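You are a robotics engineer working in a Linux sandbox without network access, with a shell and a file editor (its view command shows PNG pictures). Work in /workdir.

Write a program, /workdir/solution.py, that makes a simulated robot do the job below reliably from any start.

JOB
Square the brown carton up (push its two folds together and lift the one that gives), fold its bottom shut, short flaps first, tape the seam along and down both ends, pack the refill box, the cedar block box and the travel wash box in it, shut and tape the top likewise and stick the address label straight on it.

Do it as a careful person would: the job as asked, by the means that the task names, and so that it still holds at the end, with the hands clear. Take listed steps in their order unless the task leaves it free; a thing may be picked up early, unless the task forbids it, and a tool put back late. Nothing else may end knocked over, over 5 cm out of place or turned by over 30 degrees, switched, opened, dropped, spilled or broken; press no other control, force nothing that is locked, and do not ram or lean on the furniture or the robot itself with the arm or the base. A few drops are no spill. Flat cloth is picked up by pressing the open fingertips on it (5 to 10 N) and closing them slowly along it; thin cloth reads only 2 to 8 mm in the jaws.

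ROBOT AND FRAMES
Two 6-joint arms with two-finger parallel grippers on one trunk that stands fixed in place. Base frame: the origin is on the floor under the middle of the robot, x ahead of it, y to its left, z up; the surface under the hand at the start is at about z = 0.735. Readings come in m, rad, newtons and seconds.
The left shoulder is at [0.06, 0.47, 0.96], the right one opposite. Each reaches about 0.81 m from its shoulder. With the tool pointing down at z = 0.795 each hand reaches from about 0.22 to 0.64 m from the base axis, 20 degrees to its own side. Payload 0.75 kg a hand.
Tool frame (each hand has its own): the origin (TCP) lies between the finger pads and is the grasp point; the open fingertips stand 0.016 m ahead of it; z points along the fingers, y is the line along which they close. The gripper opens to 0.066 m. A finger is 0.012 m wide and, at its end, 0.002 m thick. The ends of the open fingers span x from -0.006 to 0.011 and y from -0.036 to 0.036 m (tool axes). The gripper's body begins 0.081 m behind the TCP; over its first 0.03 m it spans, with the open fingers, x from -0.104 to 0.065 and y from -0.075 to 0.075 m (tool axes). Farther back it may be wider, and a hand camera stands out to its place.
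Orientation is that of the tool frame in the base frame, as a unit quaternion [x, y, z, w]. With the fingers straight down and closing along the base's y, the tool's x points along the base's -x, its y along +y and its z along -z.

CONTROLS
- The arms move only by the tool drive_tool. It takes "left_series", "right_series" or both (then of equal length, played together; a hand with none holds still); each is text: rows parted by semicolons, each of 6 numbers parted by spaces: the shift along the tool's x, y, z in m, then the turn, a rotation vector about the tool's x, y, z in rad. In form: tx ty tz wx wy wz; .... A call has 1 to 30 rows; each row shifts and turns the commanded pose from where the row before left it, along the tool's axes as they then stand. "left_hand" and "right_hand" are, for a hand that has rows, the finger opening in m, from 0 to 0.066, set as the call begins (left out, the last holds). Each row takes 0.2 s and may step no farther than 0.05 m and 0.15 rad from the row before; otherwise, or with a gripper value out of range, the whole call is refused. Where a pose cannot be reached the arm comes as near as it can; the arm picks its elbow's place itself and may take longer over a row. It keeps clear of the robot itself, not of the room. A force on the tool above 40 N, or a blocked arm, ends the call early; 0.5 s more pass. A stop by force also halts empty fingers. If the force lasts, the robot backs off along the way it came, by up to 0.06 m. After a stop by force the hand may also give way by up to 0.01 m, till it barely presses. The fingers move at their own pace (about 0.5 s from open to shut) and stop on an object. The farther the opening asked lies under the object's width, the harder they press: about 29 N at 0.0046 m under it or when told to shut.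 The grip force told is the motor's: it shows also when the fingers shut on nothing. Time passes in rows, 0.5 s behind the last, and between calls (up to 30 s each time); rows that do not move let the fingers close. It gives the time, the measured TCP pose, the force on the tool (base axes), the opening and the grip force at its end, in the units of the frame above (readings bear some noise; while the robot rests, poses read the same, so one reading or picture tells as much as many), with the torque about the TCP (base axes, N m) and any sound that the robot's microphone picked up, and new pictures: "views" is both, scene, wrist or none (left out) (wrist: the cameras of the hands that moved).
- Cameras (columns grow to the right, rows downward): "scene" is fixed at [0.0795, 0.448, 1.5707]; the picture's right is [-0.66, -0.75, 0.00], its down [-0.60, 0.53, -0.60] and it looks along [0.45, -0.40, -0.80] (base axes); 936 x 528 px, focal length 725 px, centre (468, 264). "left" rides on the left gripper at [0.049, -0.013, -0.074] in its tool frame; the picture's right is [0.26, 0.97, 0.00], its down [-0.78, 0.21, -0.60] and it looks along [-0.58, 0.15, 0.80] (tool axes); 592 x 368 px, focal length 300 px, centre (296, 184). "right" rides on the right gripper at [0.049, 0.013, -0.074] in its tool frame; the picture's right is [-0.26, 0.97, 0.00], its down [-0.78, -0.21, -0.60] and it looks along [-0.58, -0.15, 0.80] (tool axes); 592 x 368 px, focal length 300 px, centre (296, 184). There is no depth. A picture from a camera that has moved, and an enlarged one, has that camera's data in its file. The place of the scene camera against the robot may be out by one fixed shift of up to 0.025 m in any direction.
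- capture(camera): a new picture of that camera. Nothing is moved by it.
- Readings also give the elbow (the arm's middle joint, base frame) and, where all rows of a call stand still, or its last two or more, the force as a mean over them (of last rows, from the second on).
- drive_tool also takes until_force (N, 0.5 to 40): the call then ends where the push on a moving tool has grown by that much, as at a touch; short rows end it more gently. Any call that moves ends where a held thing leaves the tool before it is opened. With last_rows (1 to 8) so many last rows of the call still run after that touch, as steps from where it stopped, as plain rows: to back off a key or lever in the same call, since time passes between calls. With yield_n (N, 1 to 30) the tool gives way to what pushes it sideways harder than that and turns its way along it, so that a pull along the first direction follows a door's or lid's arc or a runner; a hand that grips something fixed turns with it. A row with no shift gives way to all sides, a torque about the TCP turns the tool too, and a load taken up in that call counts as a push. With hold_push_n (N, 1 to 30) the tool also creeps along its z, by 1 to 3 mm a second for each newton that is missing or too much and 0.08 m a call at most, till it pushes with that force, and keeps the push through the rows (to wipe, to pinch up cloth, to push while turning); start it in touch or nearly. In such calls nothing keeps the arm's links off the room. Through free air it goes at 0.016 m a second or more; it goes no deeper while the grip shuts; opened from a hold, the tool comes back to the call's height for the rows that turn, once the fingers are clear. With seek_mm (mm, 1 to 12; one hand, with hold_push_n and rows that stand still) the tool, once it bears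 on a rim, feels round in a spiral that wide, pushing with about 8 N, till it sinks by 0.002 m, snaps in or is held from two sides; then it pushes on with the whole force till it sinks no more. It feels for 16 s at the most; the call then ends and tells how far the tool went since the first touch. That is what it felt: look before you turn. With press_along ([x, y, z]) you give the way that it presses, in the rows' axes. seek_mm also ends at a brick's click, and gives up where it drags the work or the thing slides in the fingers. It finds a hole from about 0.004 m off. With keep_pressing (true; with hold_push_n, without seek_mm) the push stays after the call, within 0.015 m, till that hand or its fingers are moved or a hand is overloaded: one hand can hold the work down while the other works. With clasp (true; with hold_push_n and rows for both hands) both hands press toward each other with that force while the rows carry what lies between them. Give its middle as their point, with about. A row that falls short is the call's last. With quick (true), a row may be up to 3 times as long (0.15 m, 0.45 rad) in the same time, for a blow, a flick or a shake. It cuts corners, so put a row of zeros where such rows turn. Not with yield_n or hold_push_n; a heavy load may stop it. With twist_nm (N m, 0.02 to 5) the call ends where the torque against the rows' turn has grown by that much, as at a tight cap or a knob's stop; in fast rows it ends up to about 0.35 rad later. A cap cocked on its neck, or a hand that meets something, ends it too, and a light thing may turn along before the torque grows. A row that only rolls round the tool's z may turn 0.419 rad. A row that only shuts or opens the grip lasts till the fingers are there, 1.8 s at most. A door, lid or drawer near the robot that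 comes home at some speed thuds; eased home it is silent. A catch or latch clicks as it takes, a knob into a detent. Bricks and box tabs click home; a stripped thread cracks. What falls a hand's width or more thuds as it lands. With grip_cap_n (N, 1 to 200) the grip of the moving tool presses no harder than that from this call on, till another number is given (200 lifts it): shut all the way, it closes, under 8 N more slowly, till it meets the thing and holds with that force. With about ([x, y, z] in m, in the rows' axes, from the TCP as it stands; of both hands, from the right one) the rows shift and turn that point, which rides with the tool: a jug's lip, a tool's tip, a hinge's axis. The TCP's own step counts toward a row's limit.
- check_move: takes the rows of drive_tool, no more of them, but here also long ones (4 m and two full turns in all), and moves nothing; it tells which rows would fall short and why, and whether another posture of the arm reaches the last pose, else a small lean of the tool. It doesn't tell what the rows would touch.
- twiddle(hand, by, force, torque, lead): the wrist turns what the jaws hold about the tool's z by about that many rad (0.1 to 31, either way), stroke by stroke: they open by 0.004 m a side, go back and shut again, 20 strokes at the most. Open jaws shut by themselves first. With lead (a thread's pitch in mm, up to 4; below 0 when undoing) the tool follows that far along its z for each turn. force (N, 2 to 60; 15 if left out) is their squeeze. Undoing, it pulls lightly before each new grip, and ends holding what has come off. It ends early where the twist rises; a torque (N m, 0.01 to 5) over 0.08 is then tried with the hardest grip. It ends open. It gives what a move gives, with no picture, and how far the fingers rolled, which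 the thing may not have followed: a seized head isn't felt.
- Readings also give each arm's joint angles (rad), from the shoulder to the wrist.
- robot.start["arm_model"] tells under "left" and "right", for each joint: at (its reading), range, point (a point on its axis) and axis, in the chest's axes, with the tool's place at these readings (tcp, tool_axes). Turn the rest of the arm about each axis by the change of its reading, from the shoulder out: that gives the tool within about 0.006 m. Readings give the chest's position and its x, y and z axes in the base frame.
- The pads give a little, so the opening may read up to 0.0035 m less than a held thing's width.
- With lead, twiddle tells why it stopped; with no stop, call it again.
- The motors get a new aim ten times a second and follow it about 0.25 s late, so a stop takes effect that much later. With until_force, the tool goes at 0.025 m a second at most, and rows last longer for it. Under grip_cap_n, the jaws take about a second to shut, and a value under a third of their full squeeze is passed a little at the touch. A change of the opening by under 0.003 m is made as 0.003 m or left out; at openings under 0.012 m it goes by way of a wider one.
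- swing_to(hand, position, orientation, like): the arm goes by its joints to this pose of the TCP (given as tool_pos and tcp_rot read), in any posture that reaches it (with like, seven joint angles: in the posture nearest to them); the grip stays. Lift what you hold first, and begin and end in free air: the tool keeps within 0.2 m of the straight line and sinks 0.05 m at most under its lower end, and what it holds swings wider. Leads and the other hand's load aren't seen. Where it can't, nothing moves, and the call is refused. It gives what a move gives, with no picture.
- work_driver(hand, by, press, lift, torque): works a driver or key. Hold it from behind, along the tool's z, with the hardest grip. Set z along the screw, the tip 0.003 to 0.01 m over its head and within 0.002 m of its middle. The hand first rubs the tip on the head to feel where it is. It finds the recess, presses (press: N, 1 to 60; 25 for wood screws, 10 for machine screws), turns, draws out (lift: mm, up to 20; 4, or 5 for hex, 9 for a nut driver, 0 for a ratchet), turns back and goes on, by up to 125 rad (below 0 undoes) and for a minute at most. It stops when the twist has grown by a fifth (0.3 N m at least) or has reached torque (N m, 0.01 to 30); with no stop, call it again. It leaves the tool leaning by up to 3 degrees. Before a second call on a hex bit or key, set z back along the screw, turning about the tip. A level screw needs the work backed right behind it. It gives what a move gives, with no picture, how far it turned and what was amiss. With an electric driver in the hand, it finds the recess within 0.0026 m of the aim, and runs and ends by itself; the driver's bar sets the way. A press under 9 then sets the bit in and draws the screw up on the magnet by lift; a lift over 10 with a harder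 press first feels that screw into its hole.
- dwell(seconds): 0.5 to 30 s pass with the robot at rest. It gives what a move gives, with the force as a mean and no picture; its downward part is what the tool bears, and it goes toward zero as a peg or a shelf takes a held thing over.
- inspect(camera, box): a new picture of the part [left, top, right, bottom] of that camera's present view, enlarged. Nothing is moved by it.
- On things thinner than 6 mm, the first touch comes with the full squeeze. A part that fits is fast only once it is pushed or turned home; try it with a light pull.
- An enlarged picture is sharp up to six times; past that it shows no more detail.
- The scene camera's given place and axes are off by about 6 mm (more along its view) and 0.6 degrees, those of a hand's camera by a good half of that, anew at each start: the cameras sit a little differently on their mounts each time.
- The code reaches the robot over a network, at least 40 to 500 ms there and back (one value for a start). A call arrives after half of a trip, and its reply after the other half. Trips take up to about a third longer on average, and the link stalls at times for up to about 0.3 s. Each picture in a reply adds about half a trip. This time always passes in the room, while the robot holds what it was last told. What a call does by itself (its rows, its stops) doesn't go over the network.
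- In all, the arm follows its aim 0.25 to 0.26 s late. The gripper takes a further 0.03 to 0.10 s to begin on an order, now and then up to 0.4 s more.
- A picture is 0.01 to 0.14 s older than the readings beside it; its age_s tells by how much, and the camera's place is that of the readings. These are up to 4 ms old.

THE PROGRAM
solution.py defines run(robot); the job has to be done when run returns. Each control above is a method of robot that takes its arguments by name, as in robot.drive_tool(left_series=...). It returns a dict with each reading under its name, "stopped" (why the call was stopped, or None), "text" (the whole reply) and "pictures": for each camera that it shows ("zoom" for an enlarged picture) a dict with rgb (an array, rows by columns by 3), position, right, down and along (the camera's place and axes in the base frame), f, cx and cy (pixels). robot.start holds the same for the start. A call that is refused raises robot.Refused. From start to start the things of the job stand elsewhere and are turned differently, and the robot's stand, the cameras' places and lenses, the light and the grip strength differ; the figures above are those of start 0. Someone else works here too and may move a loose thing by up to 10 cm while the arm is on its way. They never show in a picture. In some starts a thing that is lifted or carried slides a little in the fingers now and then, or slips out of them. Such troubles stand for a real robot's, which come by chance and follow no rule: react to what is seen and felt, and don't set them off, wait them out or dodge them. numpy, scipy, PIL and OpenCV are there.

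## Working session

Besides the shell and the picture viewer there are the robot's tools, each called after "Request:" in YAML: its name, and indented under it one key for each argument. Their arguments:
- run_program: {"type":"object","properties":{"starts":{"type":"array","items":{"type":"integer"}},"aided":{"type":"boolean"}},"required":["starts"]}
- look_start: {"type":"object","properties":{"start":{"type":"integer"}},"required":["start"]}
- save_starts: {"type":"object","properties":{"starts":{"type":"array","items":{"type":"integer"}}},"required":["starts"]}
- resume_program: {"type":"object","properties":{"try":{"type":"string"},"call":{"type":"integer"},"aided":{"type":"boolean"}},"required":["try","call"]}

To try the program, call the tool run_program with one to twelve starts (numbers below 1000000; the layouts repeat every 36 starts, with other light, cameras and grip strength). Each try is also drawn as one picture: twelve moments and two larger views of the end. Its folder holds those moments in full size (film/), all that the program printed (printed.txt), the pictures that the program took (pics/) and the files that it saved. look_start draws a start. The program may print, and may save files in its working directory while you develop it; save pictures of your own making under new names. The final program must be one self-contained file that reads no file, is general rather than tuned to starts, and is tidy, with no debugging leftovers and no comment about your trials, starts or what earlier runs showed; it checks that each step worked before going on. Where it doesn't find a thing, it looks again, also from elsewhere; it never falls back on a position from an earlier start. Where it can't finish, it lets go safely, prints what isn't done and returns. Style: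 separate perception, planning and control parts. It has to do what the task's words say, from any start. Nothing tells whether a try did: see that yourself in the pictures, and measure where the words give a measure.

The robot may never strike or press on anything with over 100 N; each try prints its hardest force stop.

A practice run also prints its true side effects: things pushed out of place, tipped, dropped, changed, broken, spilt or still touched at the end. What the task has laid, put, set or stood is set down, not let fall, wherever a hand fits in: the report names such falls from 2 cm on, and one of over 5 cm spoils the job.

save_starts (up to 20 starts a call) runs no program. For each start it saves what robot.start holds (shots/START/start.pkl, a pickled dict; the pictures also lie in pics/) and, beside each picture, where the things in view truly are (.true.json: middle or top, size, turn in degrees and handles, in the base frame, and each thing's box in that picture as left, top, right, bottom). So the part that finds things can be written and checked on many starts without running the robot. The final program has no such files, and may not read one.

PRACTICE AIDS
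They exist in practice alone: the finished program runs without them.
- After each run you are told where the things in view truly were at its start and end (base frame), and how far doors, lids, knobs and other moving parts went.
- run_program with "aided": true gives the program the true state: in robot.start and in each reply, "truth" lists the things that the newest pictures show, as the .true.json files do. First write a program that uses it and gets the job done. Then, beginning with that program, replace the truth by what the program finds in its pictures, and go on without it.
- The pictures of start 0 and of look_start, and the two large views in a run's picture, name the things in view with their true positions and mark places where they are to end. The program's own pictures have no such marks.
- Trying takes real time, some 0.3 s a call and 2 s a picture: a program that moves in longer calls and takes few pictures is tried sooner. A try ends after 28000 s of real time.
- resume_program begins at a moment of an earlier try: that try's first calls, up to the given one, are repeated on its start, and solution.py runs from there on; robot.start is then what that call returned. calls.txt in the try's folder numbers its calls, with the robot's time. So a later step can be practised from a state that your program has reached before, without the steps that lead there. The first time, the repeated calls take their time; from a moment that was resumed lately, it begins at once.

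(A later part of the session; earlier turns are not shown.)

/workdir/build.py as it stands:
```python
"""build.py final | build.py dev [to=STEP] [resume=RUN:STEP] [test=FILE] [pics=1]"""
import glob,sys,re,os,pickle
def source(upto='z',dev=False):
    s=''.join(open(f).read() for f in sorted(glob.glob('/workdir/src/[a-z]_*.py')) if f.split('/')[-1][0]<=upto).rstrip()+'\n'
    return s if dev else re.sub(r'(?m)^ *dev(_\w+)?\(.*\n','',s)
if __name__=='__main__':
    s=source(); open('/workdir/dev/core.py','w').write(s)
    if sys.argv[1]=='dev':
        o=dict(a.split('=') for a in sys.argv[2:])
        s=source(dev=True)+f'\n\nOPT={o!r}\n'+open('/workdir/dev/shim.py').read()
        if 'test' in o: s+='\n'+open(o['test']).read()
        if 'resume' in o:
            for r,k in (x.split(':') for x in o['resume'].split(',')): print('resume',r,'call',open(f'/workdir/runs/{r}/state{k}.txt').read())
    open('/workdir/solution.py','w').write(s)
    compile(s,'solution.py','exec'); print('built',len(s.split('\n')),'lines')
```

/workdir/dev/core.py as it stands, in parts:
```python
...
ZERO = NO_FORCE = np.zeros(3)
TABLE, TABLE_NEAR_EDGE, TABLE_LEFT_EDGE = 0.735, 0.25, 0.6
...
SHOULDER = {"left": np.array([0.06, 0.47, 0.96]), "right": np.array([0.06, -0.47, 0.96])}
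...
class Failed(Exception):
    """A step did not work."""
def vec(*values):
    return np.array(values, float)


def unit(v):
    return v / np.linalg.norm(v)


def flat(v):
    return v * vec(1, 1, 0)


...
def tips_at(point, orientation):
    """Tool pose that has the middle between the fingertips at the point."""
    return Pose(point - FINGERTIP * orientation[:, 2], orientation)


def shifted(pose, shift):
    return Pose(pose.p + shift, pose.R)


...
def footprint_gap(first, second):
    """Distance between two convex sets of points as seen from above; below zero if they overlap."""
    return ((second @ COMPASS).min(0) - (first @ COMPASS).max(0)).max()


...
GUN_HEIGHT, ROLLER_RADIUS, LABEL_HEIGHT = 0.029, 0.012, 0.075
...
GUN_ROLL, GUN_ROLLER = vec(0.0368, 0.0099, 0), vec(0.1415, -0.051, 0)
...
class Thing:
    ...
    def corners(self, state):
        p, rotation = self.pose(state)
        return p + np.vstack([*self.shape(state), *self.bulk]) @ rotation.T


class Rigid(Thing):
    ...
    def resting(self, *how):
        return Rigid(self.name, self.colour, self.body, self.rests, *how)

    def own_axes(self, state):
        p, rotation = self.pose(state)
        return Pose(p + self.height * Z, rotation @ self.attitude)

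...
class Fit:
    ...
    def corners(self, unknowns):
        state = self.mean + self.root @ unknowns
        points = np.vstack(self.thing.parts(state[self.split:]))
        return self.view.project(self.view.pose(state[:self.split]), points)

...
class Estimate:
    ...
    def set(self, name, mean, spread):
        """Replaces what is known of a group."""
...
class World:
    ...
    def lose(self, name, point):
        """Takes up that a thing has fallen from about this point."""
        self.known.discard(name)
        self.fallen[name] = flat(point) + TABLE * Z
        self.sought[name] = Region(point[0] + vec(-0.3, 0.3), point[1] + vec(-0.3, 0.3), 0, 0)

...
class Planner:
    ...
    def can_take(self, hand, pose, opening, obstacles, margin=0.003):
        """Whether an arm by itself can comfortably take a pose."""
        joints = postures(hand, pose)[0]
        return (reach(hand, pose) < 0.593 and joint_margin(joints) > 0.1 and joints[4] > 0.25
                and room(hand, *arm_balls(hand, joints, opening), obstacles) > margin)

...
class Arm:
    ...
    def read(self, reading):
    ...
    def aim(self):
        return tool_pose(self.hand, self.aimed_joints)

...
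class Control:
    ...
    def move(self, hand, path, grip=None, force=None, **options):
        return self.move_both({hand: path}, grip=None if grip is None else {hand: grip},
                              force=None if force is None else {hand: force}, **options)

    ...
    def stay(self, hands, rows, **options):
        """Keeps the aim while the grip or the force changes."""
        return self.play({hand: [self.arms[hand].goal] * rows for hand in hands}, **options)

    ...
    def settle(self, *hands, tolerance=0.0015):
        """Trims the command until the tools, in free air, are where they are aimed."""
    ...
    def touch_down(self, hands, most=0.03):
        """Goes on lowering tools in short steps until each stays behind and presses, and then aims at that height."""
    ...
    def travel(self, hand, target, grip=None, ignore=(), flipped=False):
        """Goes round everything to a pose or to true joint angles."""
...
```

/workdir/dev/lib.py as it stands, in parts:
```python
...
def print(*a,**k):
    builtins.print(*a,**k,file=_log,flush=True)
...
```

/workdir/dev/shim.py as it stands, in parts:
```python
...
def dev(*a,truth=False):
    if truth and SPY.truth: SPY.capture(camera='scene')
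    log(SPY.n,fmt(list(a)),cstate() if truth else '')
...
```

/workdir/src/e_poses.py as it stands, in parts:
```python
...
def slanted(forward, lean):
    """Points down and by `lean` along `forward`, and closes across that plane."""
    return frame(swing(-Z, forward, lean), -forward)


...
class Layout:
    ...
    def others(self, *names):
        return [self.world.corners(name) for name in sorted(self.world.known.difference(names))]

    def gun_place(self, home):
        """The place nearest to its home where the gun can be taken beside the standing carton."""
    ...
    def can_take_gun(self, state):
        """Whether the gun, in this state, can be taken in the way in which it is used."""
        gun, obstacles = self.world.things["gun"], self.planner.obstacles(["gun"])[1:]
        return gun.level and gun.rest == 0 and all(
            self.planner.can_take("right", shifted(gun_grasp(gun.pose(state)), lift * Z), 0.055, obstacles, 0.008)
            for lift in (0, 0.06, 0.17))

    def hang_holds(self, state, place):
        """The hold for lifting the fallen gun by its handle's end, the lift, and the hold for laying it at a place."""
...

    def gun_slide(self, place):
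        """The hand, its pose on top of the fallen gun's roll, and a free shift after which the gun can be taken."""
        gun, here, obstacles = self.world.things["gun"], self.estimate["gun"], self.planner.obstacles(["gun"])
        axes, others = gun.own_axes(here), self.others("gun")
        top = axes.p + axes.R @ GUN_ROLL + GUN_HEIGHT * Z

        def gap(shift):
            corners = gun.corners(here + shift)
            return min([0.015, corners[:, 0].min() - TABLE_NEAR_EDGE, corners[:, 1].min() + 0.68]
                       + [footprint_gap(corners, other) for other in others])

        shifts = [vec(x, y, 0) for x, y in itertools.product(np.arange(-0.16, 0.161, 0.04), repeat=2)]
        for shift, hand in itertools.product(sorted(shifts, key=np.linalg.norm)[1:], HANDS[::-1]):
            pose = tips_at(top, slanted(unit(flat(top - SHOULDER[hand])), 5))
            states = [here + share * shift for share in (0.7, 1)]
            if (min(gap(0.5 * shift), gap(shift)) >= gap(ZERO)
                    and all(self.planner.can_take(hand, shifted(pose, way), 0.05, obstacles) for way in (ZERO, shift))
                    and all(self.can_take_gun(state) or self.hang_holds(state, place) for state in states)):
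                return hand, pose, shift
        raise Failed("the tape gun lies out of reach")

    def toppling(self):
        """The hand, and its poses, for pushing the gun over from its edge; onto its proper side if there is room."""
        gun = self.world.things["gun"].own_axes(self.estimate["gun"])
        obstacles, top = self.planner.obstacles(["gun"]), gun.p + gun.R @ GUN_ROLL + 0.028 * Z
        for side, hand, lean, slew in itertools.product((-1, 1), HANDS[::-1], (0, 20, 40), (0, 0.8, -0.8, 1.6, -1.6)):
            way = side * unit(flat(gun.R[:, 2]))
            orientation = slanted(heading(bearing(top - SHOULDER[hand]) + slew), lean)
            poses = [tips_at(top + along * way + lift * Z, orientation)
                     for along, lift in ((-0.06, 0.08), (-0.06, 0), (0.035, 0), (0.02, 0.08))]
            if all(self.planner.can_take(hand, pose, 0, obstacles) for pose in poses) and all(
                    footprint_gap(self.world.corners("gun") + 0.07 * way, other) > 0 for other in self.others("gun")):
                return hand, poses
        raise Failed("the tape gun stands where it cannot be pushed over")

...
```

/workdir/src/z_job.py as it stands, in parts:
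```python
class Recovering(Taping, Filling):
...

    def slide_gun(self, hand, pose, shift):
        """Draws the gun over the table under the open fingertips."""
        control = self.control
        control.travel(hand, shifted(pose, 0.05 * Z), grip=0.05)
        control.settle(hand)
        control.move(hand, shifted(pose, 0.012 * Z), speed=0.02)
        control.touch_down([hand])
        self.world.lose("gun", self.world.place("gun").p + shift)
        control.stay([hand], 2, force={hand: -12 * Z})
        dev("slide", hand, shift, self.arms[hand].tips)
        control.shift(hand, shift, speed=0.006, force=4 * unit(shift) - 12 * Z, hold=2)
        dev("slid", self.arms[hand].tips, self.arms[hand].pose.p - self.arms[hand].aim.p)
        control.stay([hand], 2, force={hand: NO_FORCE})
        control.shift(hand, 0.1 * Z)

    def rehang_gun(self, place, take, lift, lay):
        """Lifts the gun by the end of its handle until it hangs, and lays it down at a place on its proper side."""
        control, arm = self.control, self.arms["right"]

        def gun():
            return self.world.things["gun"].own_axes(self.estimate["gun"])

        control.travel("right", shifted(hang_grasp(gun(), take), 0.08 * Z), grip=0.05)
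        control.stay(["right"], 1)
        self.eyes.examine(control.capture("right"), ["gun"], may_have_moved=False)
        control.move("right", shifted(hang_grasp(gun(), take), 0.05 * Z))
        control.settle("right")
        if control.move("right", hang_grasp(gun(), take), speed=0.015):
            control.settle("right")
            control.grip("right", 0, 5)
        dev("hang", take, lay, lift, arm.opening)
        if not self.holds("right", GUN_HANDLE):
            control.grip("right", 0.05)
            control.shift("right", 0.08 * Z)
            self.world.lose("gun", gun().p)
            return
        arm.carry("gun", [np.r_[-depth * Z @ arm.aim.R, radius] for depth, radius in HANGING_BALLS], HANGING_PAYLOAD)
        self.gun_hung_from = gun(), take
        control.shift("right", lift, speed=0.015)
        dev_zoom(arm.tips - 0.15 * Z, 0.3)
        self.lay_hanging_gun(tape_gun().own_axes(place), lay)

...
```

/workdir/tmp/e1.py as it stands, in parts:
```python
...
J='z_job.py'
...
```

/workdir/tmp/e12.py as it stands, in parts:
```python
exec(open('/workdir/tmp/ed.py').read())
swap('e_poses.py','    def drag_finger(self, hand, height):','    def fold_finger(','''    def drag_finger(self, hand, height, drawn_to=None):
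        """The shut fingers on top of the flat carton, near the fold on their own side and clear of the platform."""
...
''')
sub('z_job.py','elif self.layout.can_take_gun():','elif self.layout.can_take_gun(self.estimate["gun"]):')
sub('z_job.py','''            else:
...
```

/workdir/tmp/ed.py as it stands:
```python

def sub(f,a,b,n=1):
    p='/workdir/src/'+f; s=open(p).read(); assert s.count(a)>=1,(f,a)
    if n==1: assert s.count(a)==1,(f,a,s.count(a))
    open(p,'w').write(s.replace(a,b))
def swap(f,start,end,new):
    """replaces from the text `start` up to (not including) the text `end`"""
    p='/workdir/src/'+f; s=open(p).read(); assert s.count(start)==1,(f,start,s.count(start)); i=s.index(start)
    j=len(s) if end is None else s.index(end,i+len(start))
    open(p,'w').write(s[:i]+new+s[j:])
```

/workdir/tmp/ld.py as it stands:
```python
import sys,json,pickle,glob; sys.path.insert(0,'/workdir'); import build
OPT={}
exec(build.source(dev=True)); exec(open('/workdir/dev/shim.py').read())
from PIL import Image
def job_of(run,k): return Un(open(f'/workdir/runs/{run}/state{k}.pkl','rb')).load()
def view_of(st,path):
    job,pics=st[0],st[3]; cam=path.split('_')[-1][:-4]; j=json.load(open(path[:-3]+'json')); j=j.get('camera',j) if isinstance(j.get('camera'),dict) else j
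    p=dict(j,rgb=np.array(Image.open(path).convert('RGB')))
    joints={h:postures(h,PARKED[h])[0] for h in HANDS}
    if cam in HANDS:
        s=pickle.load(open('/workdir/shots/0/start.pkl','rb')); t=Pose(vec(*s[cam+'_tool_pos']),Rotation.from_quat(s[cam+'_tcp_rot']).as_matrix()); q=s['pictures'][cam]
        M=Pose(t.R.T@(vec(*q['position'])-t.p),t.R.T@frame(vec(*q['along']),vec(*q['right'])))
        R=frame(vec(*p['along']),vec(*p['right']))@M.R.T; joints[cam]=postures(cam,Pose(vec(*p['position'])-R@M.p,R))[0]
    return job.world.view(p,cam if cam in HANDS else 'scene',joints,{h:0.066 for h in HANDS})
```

```bash
cd /workdir && cat > tmp/o1.py <<'EOF'
exec(open('/workdir/tmp/ld.py').read())
import time
SPY=None
st=job_of('101_start408','T549'); J=st[0]
print(J.estimate['gun'],J.world.known,J.world.sought)
place=J.layout.gun_place(J.gun_home); print(place,J.gun_home)
t=time.time(); print(J.layout.can_take_gun(J.estimate['gun']),J.layout.hang_holds(J.estimate['gun'],place),time.time()-t)
h,p,s=J.layout.gun_slide(place); print(h,p.p,s,time.time()-t)
# map of recoverability
rng=np.random.default_rng(0); cnt=Counter(); g0=J.world.things['gun']
for i in range(120):
    rest=int(rng.integers(2)); J.world.things['gun']=g0.resting(rest)
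    s=vec(rng.uniform(.24,.6),rng.uniform(-.6,.15),rng.uniform(-np.pi,np.pi)); J.estimate.set('gun',s,[.002,.002,.01])
    c=J.world.corners('gun')
    if c[:,0].min()<0.175 or c[:,1].min()<-.7 or min(footprint_gap(c,o) for o in J.layout.others('gun'))<0: continue
    t=time.time()
    if J.layout.can_take_gun(s): k='take'
    elif J.layout.hang_holds(s,place): k='hang'
    else:
        try: h,p,sh=J.layout.gun_slide(place); k='slide'+h
        except Failed: k='fail'; sh=None
        print(k,rest,(s*[1000,1000,57.3]).round(),sh,'%.1f'%(time.time()-t),flush=True)
    cnt[k]+=1
print(cnt)
EOF
timeout 560 python3 tmp/o1.py 2>&1 | tail -60
```

```text
[ 0.2771 -0.3883 -1.1037] {'label', 'carton', 'refill box', 'leaflet', 'travel wash box', 'gun', 'cedar block box'} {}
[ 0.3268 -0.3668 -1.2132] [ 0.3268 -0.3668 -1.2132]
False None 0.03639936447143555
right [ 0.3011 -0.417   0.8089] [0.04 0.   0.  ] 0.11553835868835449
fail 0 [378. 148. 173.] None 0.1
slideright 1 [ 362. -306.  141.] [ 0.   -0.04  0.  ] 0.1
fail 1 [466. 119. -47.] None 0.2
fail 0 [416. 132.  99.] None 0.1
fail 0 [480. 119. 153.] None 0.2
fail 1 [393. 135. 171.] None 0.4
fail 0 [511.  85.  -9.] None 0.1
fail 1 [551. -74. -74.] None 0.1
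fail 1 [ 569.   17. -116.] None 0.1
fail 1 [594.  28. 100.] None 0.1
Counter({'hang': 14, 'fail': 9, 'take': 6, 'slideright': 1})
```

```bash
cd /workdir && cat > tmp/e13.py <<'EOF'
exec(open('/workdir/tmp/ed.py').read())
swap('e_poses.py','    def gun_slide(self, place):','    def toppling(self):','''    def gun_slide(self, place):
        """The hand's pose on top of the fallen gun's roll, and a free shift after which the gun can be taken."""
        gun, here, obstacles = self.world.things["gun"], self.estimate["gun"], self.planner.obstacles(["gun"])
        axes, others = gun.own_axes(here), self.others("gun")
        top = axes.p + axes.R @ GUN_ROLL + GUN_HEIGHT * Z
        pose = tips_at(top, slanted(unit(flat(top - SHOULDER["right"])), 5))

        def gap(shift):
            corners = gun.corners(here + shift)
            return min([0.015, corners[:, 0].min() - TABLE_NEAR_EDGE, corners[:, 1].min() + 0.68]
                       + [footprint_gap(corners, other) for other in others])

        shifts = [vec(x, y, 0) for x, y in itertools.product(np.arange(-0.18, 0.181, 0.03), repeat=2)]
        for shift in sorted(shifts, key=np.linalg.norm):
            if (min(gap(0.5 * shift), gap(shift)) >= gap(ZERO)
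                    and all(self.planner.can_take("right", shifted(pose, way), 0.05, obstacles) for way in (ZERO, shift))
                    and all(self.can_take_gun(state) or self.hang_holds(state, place)
                            for state in (here + 0.6 * shift, here + shift))):
                return pose, shift
        raise Failed("the tape gun lies out of reach")

''')
swap('z_job.py','    def slide_gun(self, hand, pose, shift):','    def rehang_gun(','''    def slide_gun(self, pose, shift):
        """Draws the gun over the table under the open fingertips."""
        control = self.control
        control.travel("right", shifted(pose, 0.05 * Z), grip=0.05)
        control.settle("right")
        control.move("right", shifted(pose, 0.012 * Z), speed=0.02)
        control.touch_down(["right"])
        self.world.lose("gun", self.world.place("gun").p + shift)
        control.stay(["right"], 2, force={"right": -12 * Z})
        dev("slide", shift, self.arms["right"].tips)
        control.shift("right", shift, speed=0.006, force=4 * unit(shift) - 12 * Z, hold=2)
        dev("slid", self.arms["right"].tips, self.arms["right"].pose.p - self.arms["right"].aim.p)
        control.stay(["right"], 2, force={"right": NO_FORCE})
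        control.shift("right", 0.1 * Z)

''')
EOF
python3 tmp/e13.py && sed -i "s/h,p,s=J.layout.gun_slide(place); print(h,/p,s=J.layout.gun_slide(place); print(/; s/h,p,sh=J.layout.gun_slide(place); k='slide'+h/p,sh=J.layout.gun_slide(place); k='slide'/" tmp/o1.py && python3 tmp/o1.py 2>&1 | tail -16; python3 build.py dev resume=101_start408:T549 n=1
```

```text
[ 0.2771 -0.3883 -1.1037] {'cedar block box', 'gun', 'leaflet', 'travel wash box', 'carton', 'label', 'refill box'} {}
[ 0.3268 -0.3668 -1.2132] [ 0.3268 -0.3668 -1.2132]
False None 0.03426170349121094
[ 0.3011 -0.417   0.8089] [0.03 0.   0.  ] 0.16051125526428223
fail 0 [378. 148. 173.] None 0.1
slide 1 [ 362. -306.  141.] [ 0.   -0.06  0.  ] 0.2
fail 1 [466. 119. -47.] None 0.1
fail 0 [416. 132.  99.] None 0.1
fail 0 [480. 119. 153.] None 0.1
fail 1 [393. 135. 171.] None 0.1
fail 0 [511.  85.  -9.] None 0.1
fail 1 [551. -74. -74.] None 0.1
fail 1 [ 569.   17. -116.] None 0.1
fail 1 [594.  28. 100.] None 0.1
Counter({'hang': 14, 'fail': 9, 'take': 6, 'slide': 1})
resume 101_start408 call 549
built 3182 lines
```

```bash
cd /workdir && python3 build.py dev resume=101_start408:T549,101_start284:1 n=1
```

```text
resume 101_start408 call 549
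resume 101_start284 call 54
built 3182 lines
```

Request:
resume_program:
  try: "101_start408"
  call: 549
  aided: true

```text
start 408: the program ran to its end; ended at 1047 s after 94 calls; force stops 0; side effects: none; picture: runs/102_start408/film.png
truly, at the start (base frame, m): brown carton middle [0.385, 0.07, 0.737], turned -90.0 degrees; refill box middle [0.483, 0.286, 0.755], turned -103.0 degrees; brown carton inside top [0.325, 0.07, 0.813], turned -90.0 degrees; cedar block box middle [0.595, 0.218, 0.75], turned 50.0 degrees; travel wash box middle [0.579, 0.007, 0.752], turned -69.0 degrees; address label middle [0.515, -0.325, 0.81], turned -90.0 degrees; brown carton left wall middle [0.385, 0.105, 0.743], turned to 2.0 degrees (shut 90.0, open 0.0); brown carton left bottom flap middle [0.285, 0.105, 0.743], turned to 0.0 degrees (shut 90.0, open 0.0); brown carton back wall middle [0.385, -0.08, 0.746], turned to 178.0 degrees (shut 90.0, open 0.0); brown carton back bottom flap middle [0.281, -0.08, 0.746], turned to 0.0 degrees (shut 90.0, open 0.0); brown carton left top flap middle [0.485, 0.105, 0.743], turned to 0.0 degrees (shut 90.0, open 0.0); brown carton front bottom flap middle [0.281, 0.07, 0.737], turned to 0.0 degrees (shut 90.0, open 0.0); brown carton front top flap middle [0.489, 0.07, 0.737], turned to 0.0 degrees (shut 90.0, open 0.0); brown carton back top flap middle [0.489, -0.08, 0.746], turned to 0.0 degrees (shut 90.0, open 0.0); red tape gun middle [0.333, -0.365, 0.764], turned -70.0 degrees; label feeder middle [0.541, -0.325, 0.772], turned -90.0 degrees
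truly, at the end (base frame, m): brown carton middle [0.301, -0.105, 0.876], turned -35.0 degrees; refill box middle [0.504, 0.32, 0.755], turned -105.0 degrees; brown carton inside top [0.345, -0.042, 0.936], turned -35.0 degrees; cedar block box middle [0.595, 0.218, 0.75], turned 50.0 degrees; travel wash box middle [0.384, 0.343, 0.752], turned -76.0 degrees; address label middle [0.515, -0.325, 0.81], turned -90.0 degrees; brown carton left bottom flap middle [0.286, -0.002, 0.937], turned to 91.1 degrees (shut 90.0, open 0.0); brown carton left wall middle [0.256, 0.021, 0.876], turned to 87.8 degrees (shut 90.0, open 0.0); brown carton front bottom flap middle [0.323, -0.073, 0.942], turned to 90.3 degrees (shut 90.0, open 0.0); brown carton back bottom flap middle [0.372, -0.013, 0.942], turned to 90.4 degrees (shut 90.0, open 0.0); brown carton back wall middle [0.394, 0.018, 0.876], turned to 92.2 degrees (shut 90.0, open 0.0); brown carton right bottom flap middle [0.408, -0.085, 0.936], turned to 92.8 degrees (shut 90.0, open 0.0); brown carton left top flap middle [0.256, 0.021, 0.777], turned to 0.0 degrees (shut 90.0, open 0.0); brown carton right wall middle [0.439, -0.108, 0.876], turned to 87.8 degrees (shut 90.0, open 0.0); brown carton back top flap middle [0.393, 0.018, 0.773], turned to 0.5 degrees (shut 90.0, open 0.0); red tape gun middle [0.332, -0.383, 0.764], turned -70.0 degrees
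truly, parts that move: brown carton left wall turns from 90 (shut) to 0 (open) degrees: 2 at the start, 2 to 135 on the way, 87.8 at the end; brown carton left bottom flap turns from 90 (shut) to 0 (open) degrees: 0 at the start, 0 to 158.2 on the way, 91.1 at the end; brown carton back wall turns from 90 (shut) to 0 (open) degrees: 178 at the start, 45 to 178 on the way, 92.2 at the end; brown carton back bottom flap turns from 90 (shut) to 0 (open) degrees: 0 at the start, -10.6 to 90.4 on the way, 90.4 at the end; brown carton left top flap turns from 90 (shut) to 0 (open) degrees: 0 at the start, 0 to 0 on the way, 0 at the end; brown carton front bottom flap turns from 90 (shut) to 0 (open) degrees: 0 at the start, -3 to 90.4 on the way, 90.3 at the end; brown carton front top flap turns from 90 (shut) to 0 (open) degrees: 0 at the start, -0.8 to 4.4 on the way, 1.6 at the end; brown carton back top flap turns from 90 (shut) to 0 (open) degrees: 0 at the start, -1.6 to 2.1 on the way, 0.5 at the end
ALL DONE
```

Request:
resume_program:
  try: "101_start284"
  call: 54
  aided: true

```text
start 284: the program ran to its end; ended at 183 s after 75 calls; force stops 0; side effects: none; picture: runs/103_start284/film.png
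truly, at the start (base frame, m): brown carton middle [0.321, 0.062, 0.737], turned -68.0 degrees; refill box middle [0.307, 0.405, 0.755], turned -79.0 degrees; brown carton inside top [0.266, 0.039, 0.814], turned -68.0 degrees; cedar block box middle [0.597, 0.28, 0.75], turned 175.0 degrees; travel wash box middle [0.564, 0.072, 0.752], turned 167.0 degrees; address label middle [0.507, -0.379, 0.81], turned -77.0 degrees; brown carton back wall middle [0.377, -0.077, 0.746], turned to 178.0 degrees (shut 90.0, open 0.0); brown carton back bottom flap middle [0.281, -0.116, 0.746], turned to 0.1 degrees (shut 90.0, open 0.0); brown carton back top flap middle [0.474, -0.038, 0.746], turned to 0.0 degrees (shut 90.0, open 0.0); brown carton left top flap middle [0.4, 0.132, 0.744], turned to 0.0 degrees (shut 90.0, open 0.0); brown carton front bottom flap middle [0.225, 0.023, 0.737], turned to 0.0 degrees (shut 90.0, open 0.0); brown carton left wall middle [0.308, 0.095, 0.744], turned to 2.0 degrees (shut 90.0, open 0.0); brown carton left bottom flap middle [0.215, 0.057, 0.744], turned to 0.0 degrees (shut 90.0, open 0.0); brown carton front top flap middle [0.417, 0.101, 0.737], turned to 0.0 degrees (shut 90.0, open 0.0); red tape gun middle [0.346, -0.354, 0.764], turned -75.0 degrees; label feeder middle [0.533, -0.373, 0.772], turned -77.0 degrees
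truly, at the end (base frame, m): refill box middle [0.307, 0.405, 0.755], turned -79.0 degrees; cedar block box middle [0.597, 0.28, 0.75], turned 175.0 degrees; travel wash box middle [0.447, 0.32, 0.752], turned 180.0 degrees; address label middle [0.507, -0.379, 0.81], turned -77.0 degrees; brown carton left wall middle [0.4, 0.035, 0.814], turned to 84.3 degrees (shut 90.0, open 0.0); brown carton left bottom flap middle [0.3, 0.025, 0.814], turned to 0.0 degrees (shut 90.0, open 0.0); brown carton left top flap middle [0.499, 0.045, 0.814], turned to 0.0 degrees (shut 90.0, open 0.0); brown carton back wall middle [0.412, -0.084, 0.89], turned to 95.7 degrees (shut 90.0, open 0.0); brown carton back bottom flap middle [0.308, -0.094, 0.889], turned to 0.5 degrees (shut 90.0, open 0.0); brown carton back top flap middle [0.515, -0.073, 0.89], turned to 0.0 degrees (shut 90.0, open 0.0); brown carton front bottom flap middle [0.307, -0.08, 0.737], turned to 0.2 degrees (shut 90.0, open 0.0); red tape gun middle [0.346, -0.354, 0.764], turned -75.0 degrees; brown carton right wall middle [0.422, -0.188, 0.813], turned to 84.3 degrees (shut 90.0, open 0.0); brown carton right bottom flap middle [0.323, -0.198, 0.813], turned to -0.0 degrees (shut 90.0, open 0.0)
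truly, parts that move: brown carton back wall turns from 90 (shut) to 0 (open) degrees: 178 at the start, 45 to 178 on the way, 95.7 at the end; brown carton back bottom flap turns from 90 (shut) to 0 (open) degrees: 0.1 at the start, 0.1 to 0.5 on the way, 0.5 at the end; brown carton back top flap turns from 90 (shut) to 0 (open) degrees: 0 at the start, 0 to 0 on the way, 0 at the end; brown carton left top flap turns from 90 (shut) to 0 (open) degrees: 0 at the start, 0 to 0 on the way, 0 at the end; brown carton front bottom flap turns from 90 (shut) to 0 (open) degrees: 0 at the start, 0 to 0.2 on the way, 0.2 at the end; brown carton left wall turns from 90 (shut) to 0 (open) degrees: 2 at the start, 2 to 135 on the way, 84.3 at the end; brown carton left bottom flap turns from 90 (shut) to 0 (open) degrees: 0 at the start, 0 to 0 on the way, 0 at the end; brown carton front top flap turns from 90 (shut) to 0 (open) degrees: 0 at the start, 0 to 0 on the way, 0 at the end
ALL DONE
```

```bash
cd /workdir && grep -v "  lag\|  roll" runs/102_start408/log.txt | cut -c1-210 | head -60; echo; grep -v "  lag" runs/103_start284/log.txt | cut -c1-200 | head -40
```

```text
552   see r car 0.91(-4 1 1) [88 89 91 89 91]
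556   see l car 0.81 [88 89 91 89 91]
557 restore 0 True [277.1 -388.3 -1.1] [326.8 -366.8 -1.21] 
572 slide [30.0 0.0 0.0] [302.4 -415.7 0.789] 
573 slid [331.8 -414.4 0.788] [-0.6 2.3 -0.4] 
579   guess 0 0.55 [ 307 -387  -64   -1    0    3] T ([0.311, -0.386, 0.764], -64.0, 0)
590   guess 0 0.53 [ 307 -386  -64   -1    0    2] | 3 0.15 [ 323 -455  102    9   11   -7] T ([0.311, -0.386, 0.764], -64.0, 0)
591 restore 0 True [307.4 -386.4 -1.12] [326.8 -366.8 -1.21] 
594   see r none ['gun']
601 hang 0 1 0 1 [0.0 0.0 340.0] 21.7 
603   zoom
607   zoom
616   guess 0 0.82 [ 327 -383  -70   -1   -1    2] | 0 0.81 [ 327 -383  290   -1   -1    1] | 1 0.49 [ 392 -402 -136  -16    1    9] T ([0.332, -0.383, 0.764], -70.0, 0)
627   guess 0 0.58 [ 329 -383  -70   -1   -1    1] | 1 0.25 [ 393 -403  222  -14    0    8] T ([0.332, -0.383, 0.764], -70.0, 0)
628 restore 0 True [328.5 -382.7 -1.21] [326.8 -366.8 -1.21] 
633   see r car 0.88(-4 -0 1) [88 80 91 54 91]
636   see r car 0.96(-5 0 0) [88 80 91 71 91]
636 taped 80 71.4 -9 -9 -9 -9 -9 -9 -40 50 102 138 172 -9 178 -9 171 -9 169 
640   see l car 0.89(-4 1 1) [88 88 91 89 91]
643   see l car 0.86(-5 2 0) [88 89 91 88 91]
643 taped 88.7 88.5 176 180 183 184 184 184 186 189 189 189 191 223 -9 213 -9 207 -9 
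=== 6 tape the bottom done: call 643 t 1047 cpu 54

57   see l fla 0.88(-2 1 -0)
63   see r fla 0.82(-1 -1 0)
74 drag [79.7 18.5 -282.5] 10.3 13.3 [-4.4 0.1 -0.7] [-0.2 -4.6 0.4] 
77   see l fla 0.90(-2 1 -0)
78   see r fla 0.89(-2 -1 -0)
81   see l none ['flat carton']
84   see l fla 0.98(-1 -2 0)
87   see l none ['flat carton']
92   see r fla 0.96(-2 -1 0)
103 table 0.3 2.1 
108 pressed 371.3 [-110.7 2.5 -0.7] [260.5 1.8 0.5] 
110 push 14 0.0 [-110.2 2.7 -0.9] [257.6 2.4 41.9] 
111 push 18 4.7 [-108.1 3.9 -0.1] [254.9 1.9 42.6] 
113 open 30 [4.4 1.9 -0.6] [-0.8 2.2 0.9] C[0.407, 0.061, 0.737] y-85 t0 lw=30
115 open 60 [2.7 -5.6 3.7] [-1.2 4.0 5.1] C[0.411, -0.003, 0.74] y-85 t2 lw=67
117 open 85 [1.2 -1.7 2.0] [-2.3 1.7 0.2] C[0.415, -0.061, 0.74] y-85 t1 lw=88
119 open 96 [-1.6 -3.6 0.8] [-3.5 0.5 -0.8] C[0.414, -0.077, 0.738] y-84 t1 lw=99
123 over [7.2 -2.7 14.5] C[0.418, -0.061, 0.737] y-85 t0 lw=135
129   see l car 0.86 [84  0  0  0  0]
=== 2 square the carton up done: call 129 t 183 cpu 2
```

```bash
cd /workdir && python3 build.py final && python3 tmp/unused.py; awk 'length>120{print FILENAME": "FNR": "length}' solution.py; grep -n "dev\b\|dev_\|truth\|open(" solution.py | head; grep -n "#" solution.py | cut -c1-140 | grep -v -- "-----"; sed -n 1,40p solution.py
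```

```text
built 2978 lines
unused ['run', '__getitem__', '_']
undefined []
 local shape {'state'}
 local sunk {'state'}
 local at_rest {'state'}
solution.py: 1364: 121
18:# Geometry and kinematics
174:# Perception: the shapes of the robot and of the things
186:# The gun in the tool frame, once it has sagged to its stop in the jaws.
188:# Places that the tape should cover, from the middle of the carton's top, each with the way it faces: the seam, and
189:# the end walls from the top down.
195:# Balls (x, y, z, radius) in the tool frame that cover the gripper's body and its cameras.
421:# Perception: pictures, and one estimate of the things and of the robot's own errors
699:# A thing in a picture: the share of its outline that is found there, and the estimate that would follow.
703:# Where each thing is looked for: ranges of x and y, and the yaw with its spread.
710:# How far a joint may stand from its reading: all the time, and besides that from posture to posture.
963:# Planning: free ways for the arms, and places to look from
1115:# Planning: hand poses for each piece of work
1119:# Where the standing carton is worked on (x, y, yaw): both arms reach all of its seam there.
1127:# How the gun is held by the end of its handle, so that it can hang: the tool's lean, and which way it faces.
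1132:# How a box is held: the tool's lean along it and across it, how far the tips are behind its middle, and its rise.
1136:# How a box goes in: its grasp, the place of the gripper's rail along the carton, and the boxes that it rests on.
1141:# How the label is taken: the tool's pitch, which of its sides is up, and the wrist's posture.
1485:# Control: soft arms that follow paths and press with a wanted force
1871:# The job
1875:# Heights over the table at which the left and the right fingertip are tried on the folds.
1879:# How strokes with the gun are tried: how far behind the seam the roller is aimed, as the pressed gun gives toward the
1880:# front, and the push on a wall that will do once the tape runs.
"""Erects, tapes, packs, shuts and labels a carton with a two-armed robot.

Parts: geometry and kinematics, perception, planning, control, and the job's steps.
Lengths are in m and forces in N. Angles are in rad in the kinematics and the
estimator, and in degrees where a hand pose is described.
"""
import contextlib
import copy
import itertools
import re
from collections import Counter, namedtuple

import cv2
import numpy as np
from scipy.spatial.transform import Rotation

# ----------------------------------------------------------------------------
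# Geometry and kinematics
# ----------------------------------------------------------------------------
X, Y, Z = np.eye(3)
ZERO = NO_FORCE = np.zeros(3)
TABLE, TABLE_NEAR_EDGE, TABLE_LEFT_EDGE = 0.735, 0.25, 0.6
HANDS = ("left", "right")
OTHER = {"left": "right", "right": "left"}
MIRROR = {"left": -1, "right": 1}
SHOULDER = {"left": np.array([0.06, 0.47, 0.96]), "right": np.array([0.06, -0.47, 0.96])}
UPPER_ARM, UPPER_ARM_BEND, FOREARM, HAND_LENGTH = 0.3059, 0.1958, 0.3, 0.1997
JOINT_LOW = np.array([-3.054, -1.815, 0.035, -3.054, -1.8326, -3.054])
JOINT_HIGH = np.array([3.054, 1.2217, 3.1067, 3.054, 2.199, 3.054])
FINGERTIP = 0.016
WIDE_OPEN = 0.066
COMPASS = np.array([[np.cos(a), np.sin(a), 0] for a in np.radians(np.arange(0, 360, 2))]).T

Pose = namedtuple("Pose", "p R")


class Failed(Exception):
    """A step did not work."""
```

```bash
cd /workdir && cat > tmp/e14.py <<'EOF'
exec(open('/workdir/tmp/ed.py').read())
sub('e_poses.py','''            if (min(gap(0.5 * shift), gap(shift)) >= gap(ZERO)
                    and all(self.planner.can_take("right", shifted(pose, way), 0.05, obstacles) for way in (ZERO, shift))
''','''            if (min(gap(0.5 * shift), gap(shift)) >= gap(ZERO)
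                    and all(self.planner.can_take("right", end, 0.05, obstacles) for end in (pose, shifted(pose, shift)))
''')
EOF
python3 - <<'EOF'
exec(open('/workdir/tmp/ed.py').read())
sub('e_poses.py','''            if (min(gap(0.5 * shift), gap(shift)) >= gap(ZERO)
                    and all(self.planner.can_take("right", shifted(pose, way), 0.05, obstacles) for way in (ZERO, shift))
''','''            ends = pose, shifted(pose, shift)
            if (min(gap(0.5 * shift), gap(shift)) >= gap(ZERO)
                    and all(self.planner.can_take("right", end, 0.05, obstacles) for end in ends)
''')
EOF
python3 tmp/o1.py | head -4; python3 build.py final && python3 tmp/unused.py; awk 'length>120{print FILENAME": "FNR": "length}' solution.py; cp solution.py bak/final_104.py; rm -rf bak/src_k; cp -r src bak/src_k
```

```text
[ 0.2771 -0.3883 -1.1037] {'refill box', 'carton', 'label', 'travel wash box', 'leaflet', 'cedar block box', 'gun'} {}
[ 0.3268 -0.3668 -1.2132] [ 0.3268 -0.3668 -1.2132]
False None 0.030384063720703125
[ 0.3011 -0.417   0.8089] [0.03 0.   0.  ] 0.13966083526611328
built 2979 lines
unused ['run', '__getitem__', '_']
undefined []
 local shape {'state'}
 local sunk {'state'}
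 local at_rest {'state'}
Traceback (most recent call last):
  File "/workdir/tmp/o1.py", line 22, in <module>
    print(k,rest,(s*[1000,1000,57.3]).round(),sh,'%.1f'%(time.time()-t),flush=True)
    ~~~~~^^^^^^^^^^^^^^^^^^^^^^^^^^^^^^^^^^^^^^^^^^^^^^^^^^^^^^^^^^^^^^^^^^^^^^^^^^
BrokenPipeError: [Errno 32] Broken pipe
Exception ignored on flushing sys.stdout:
BrokenPipeError: [Errno 32] Broken pipe
```

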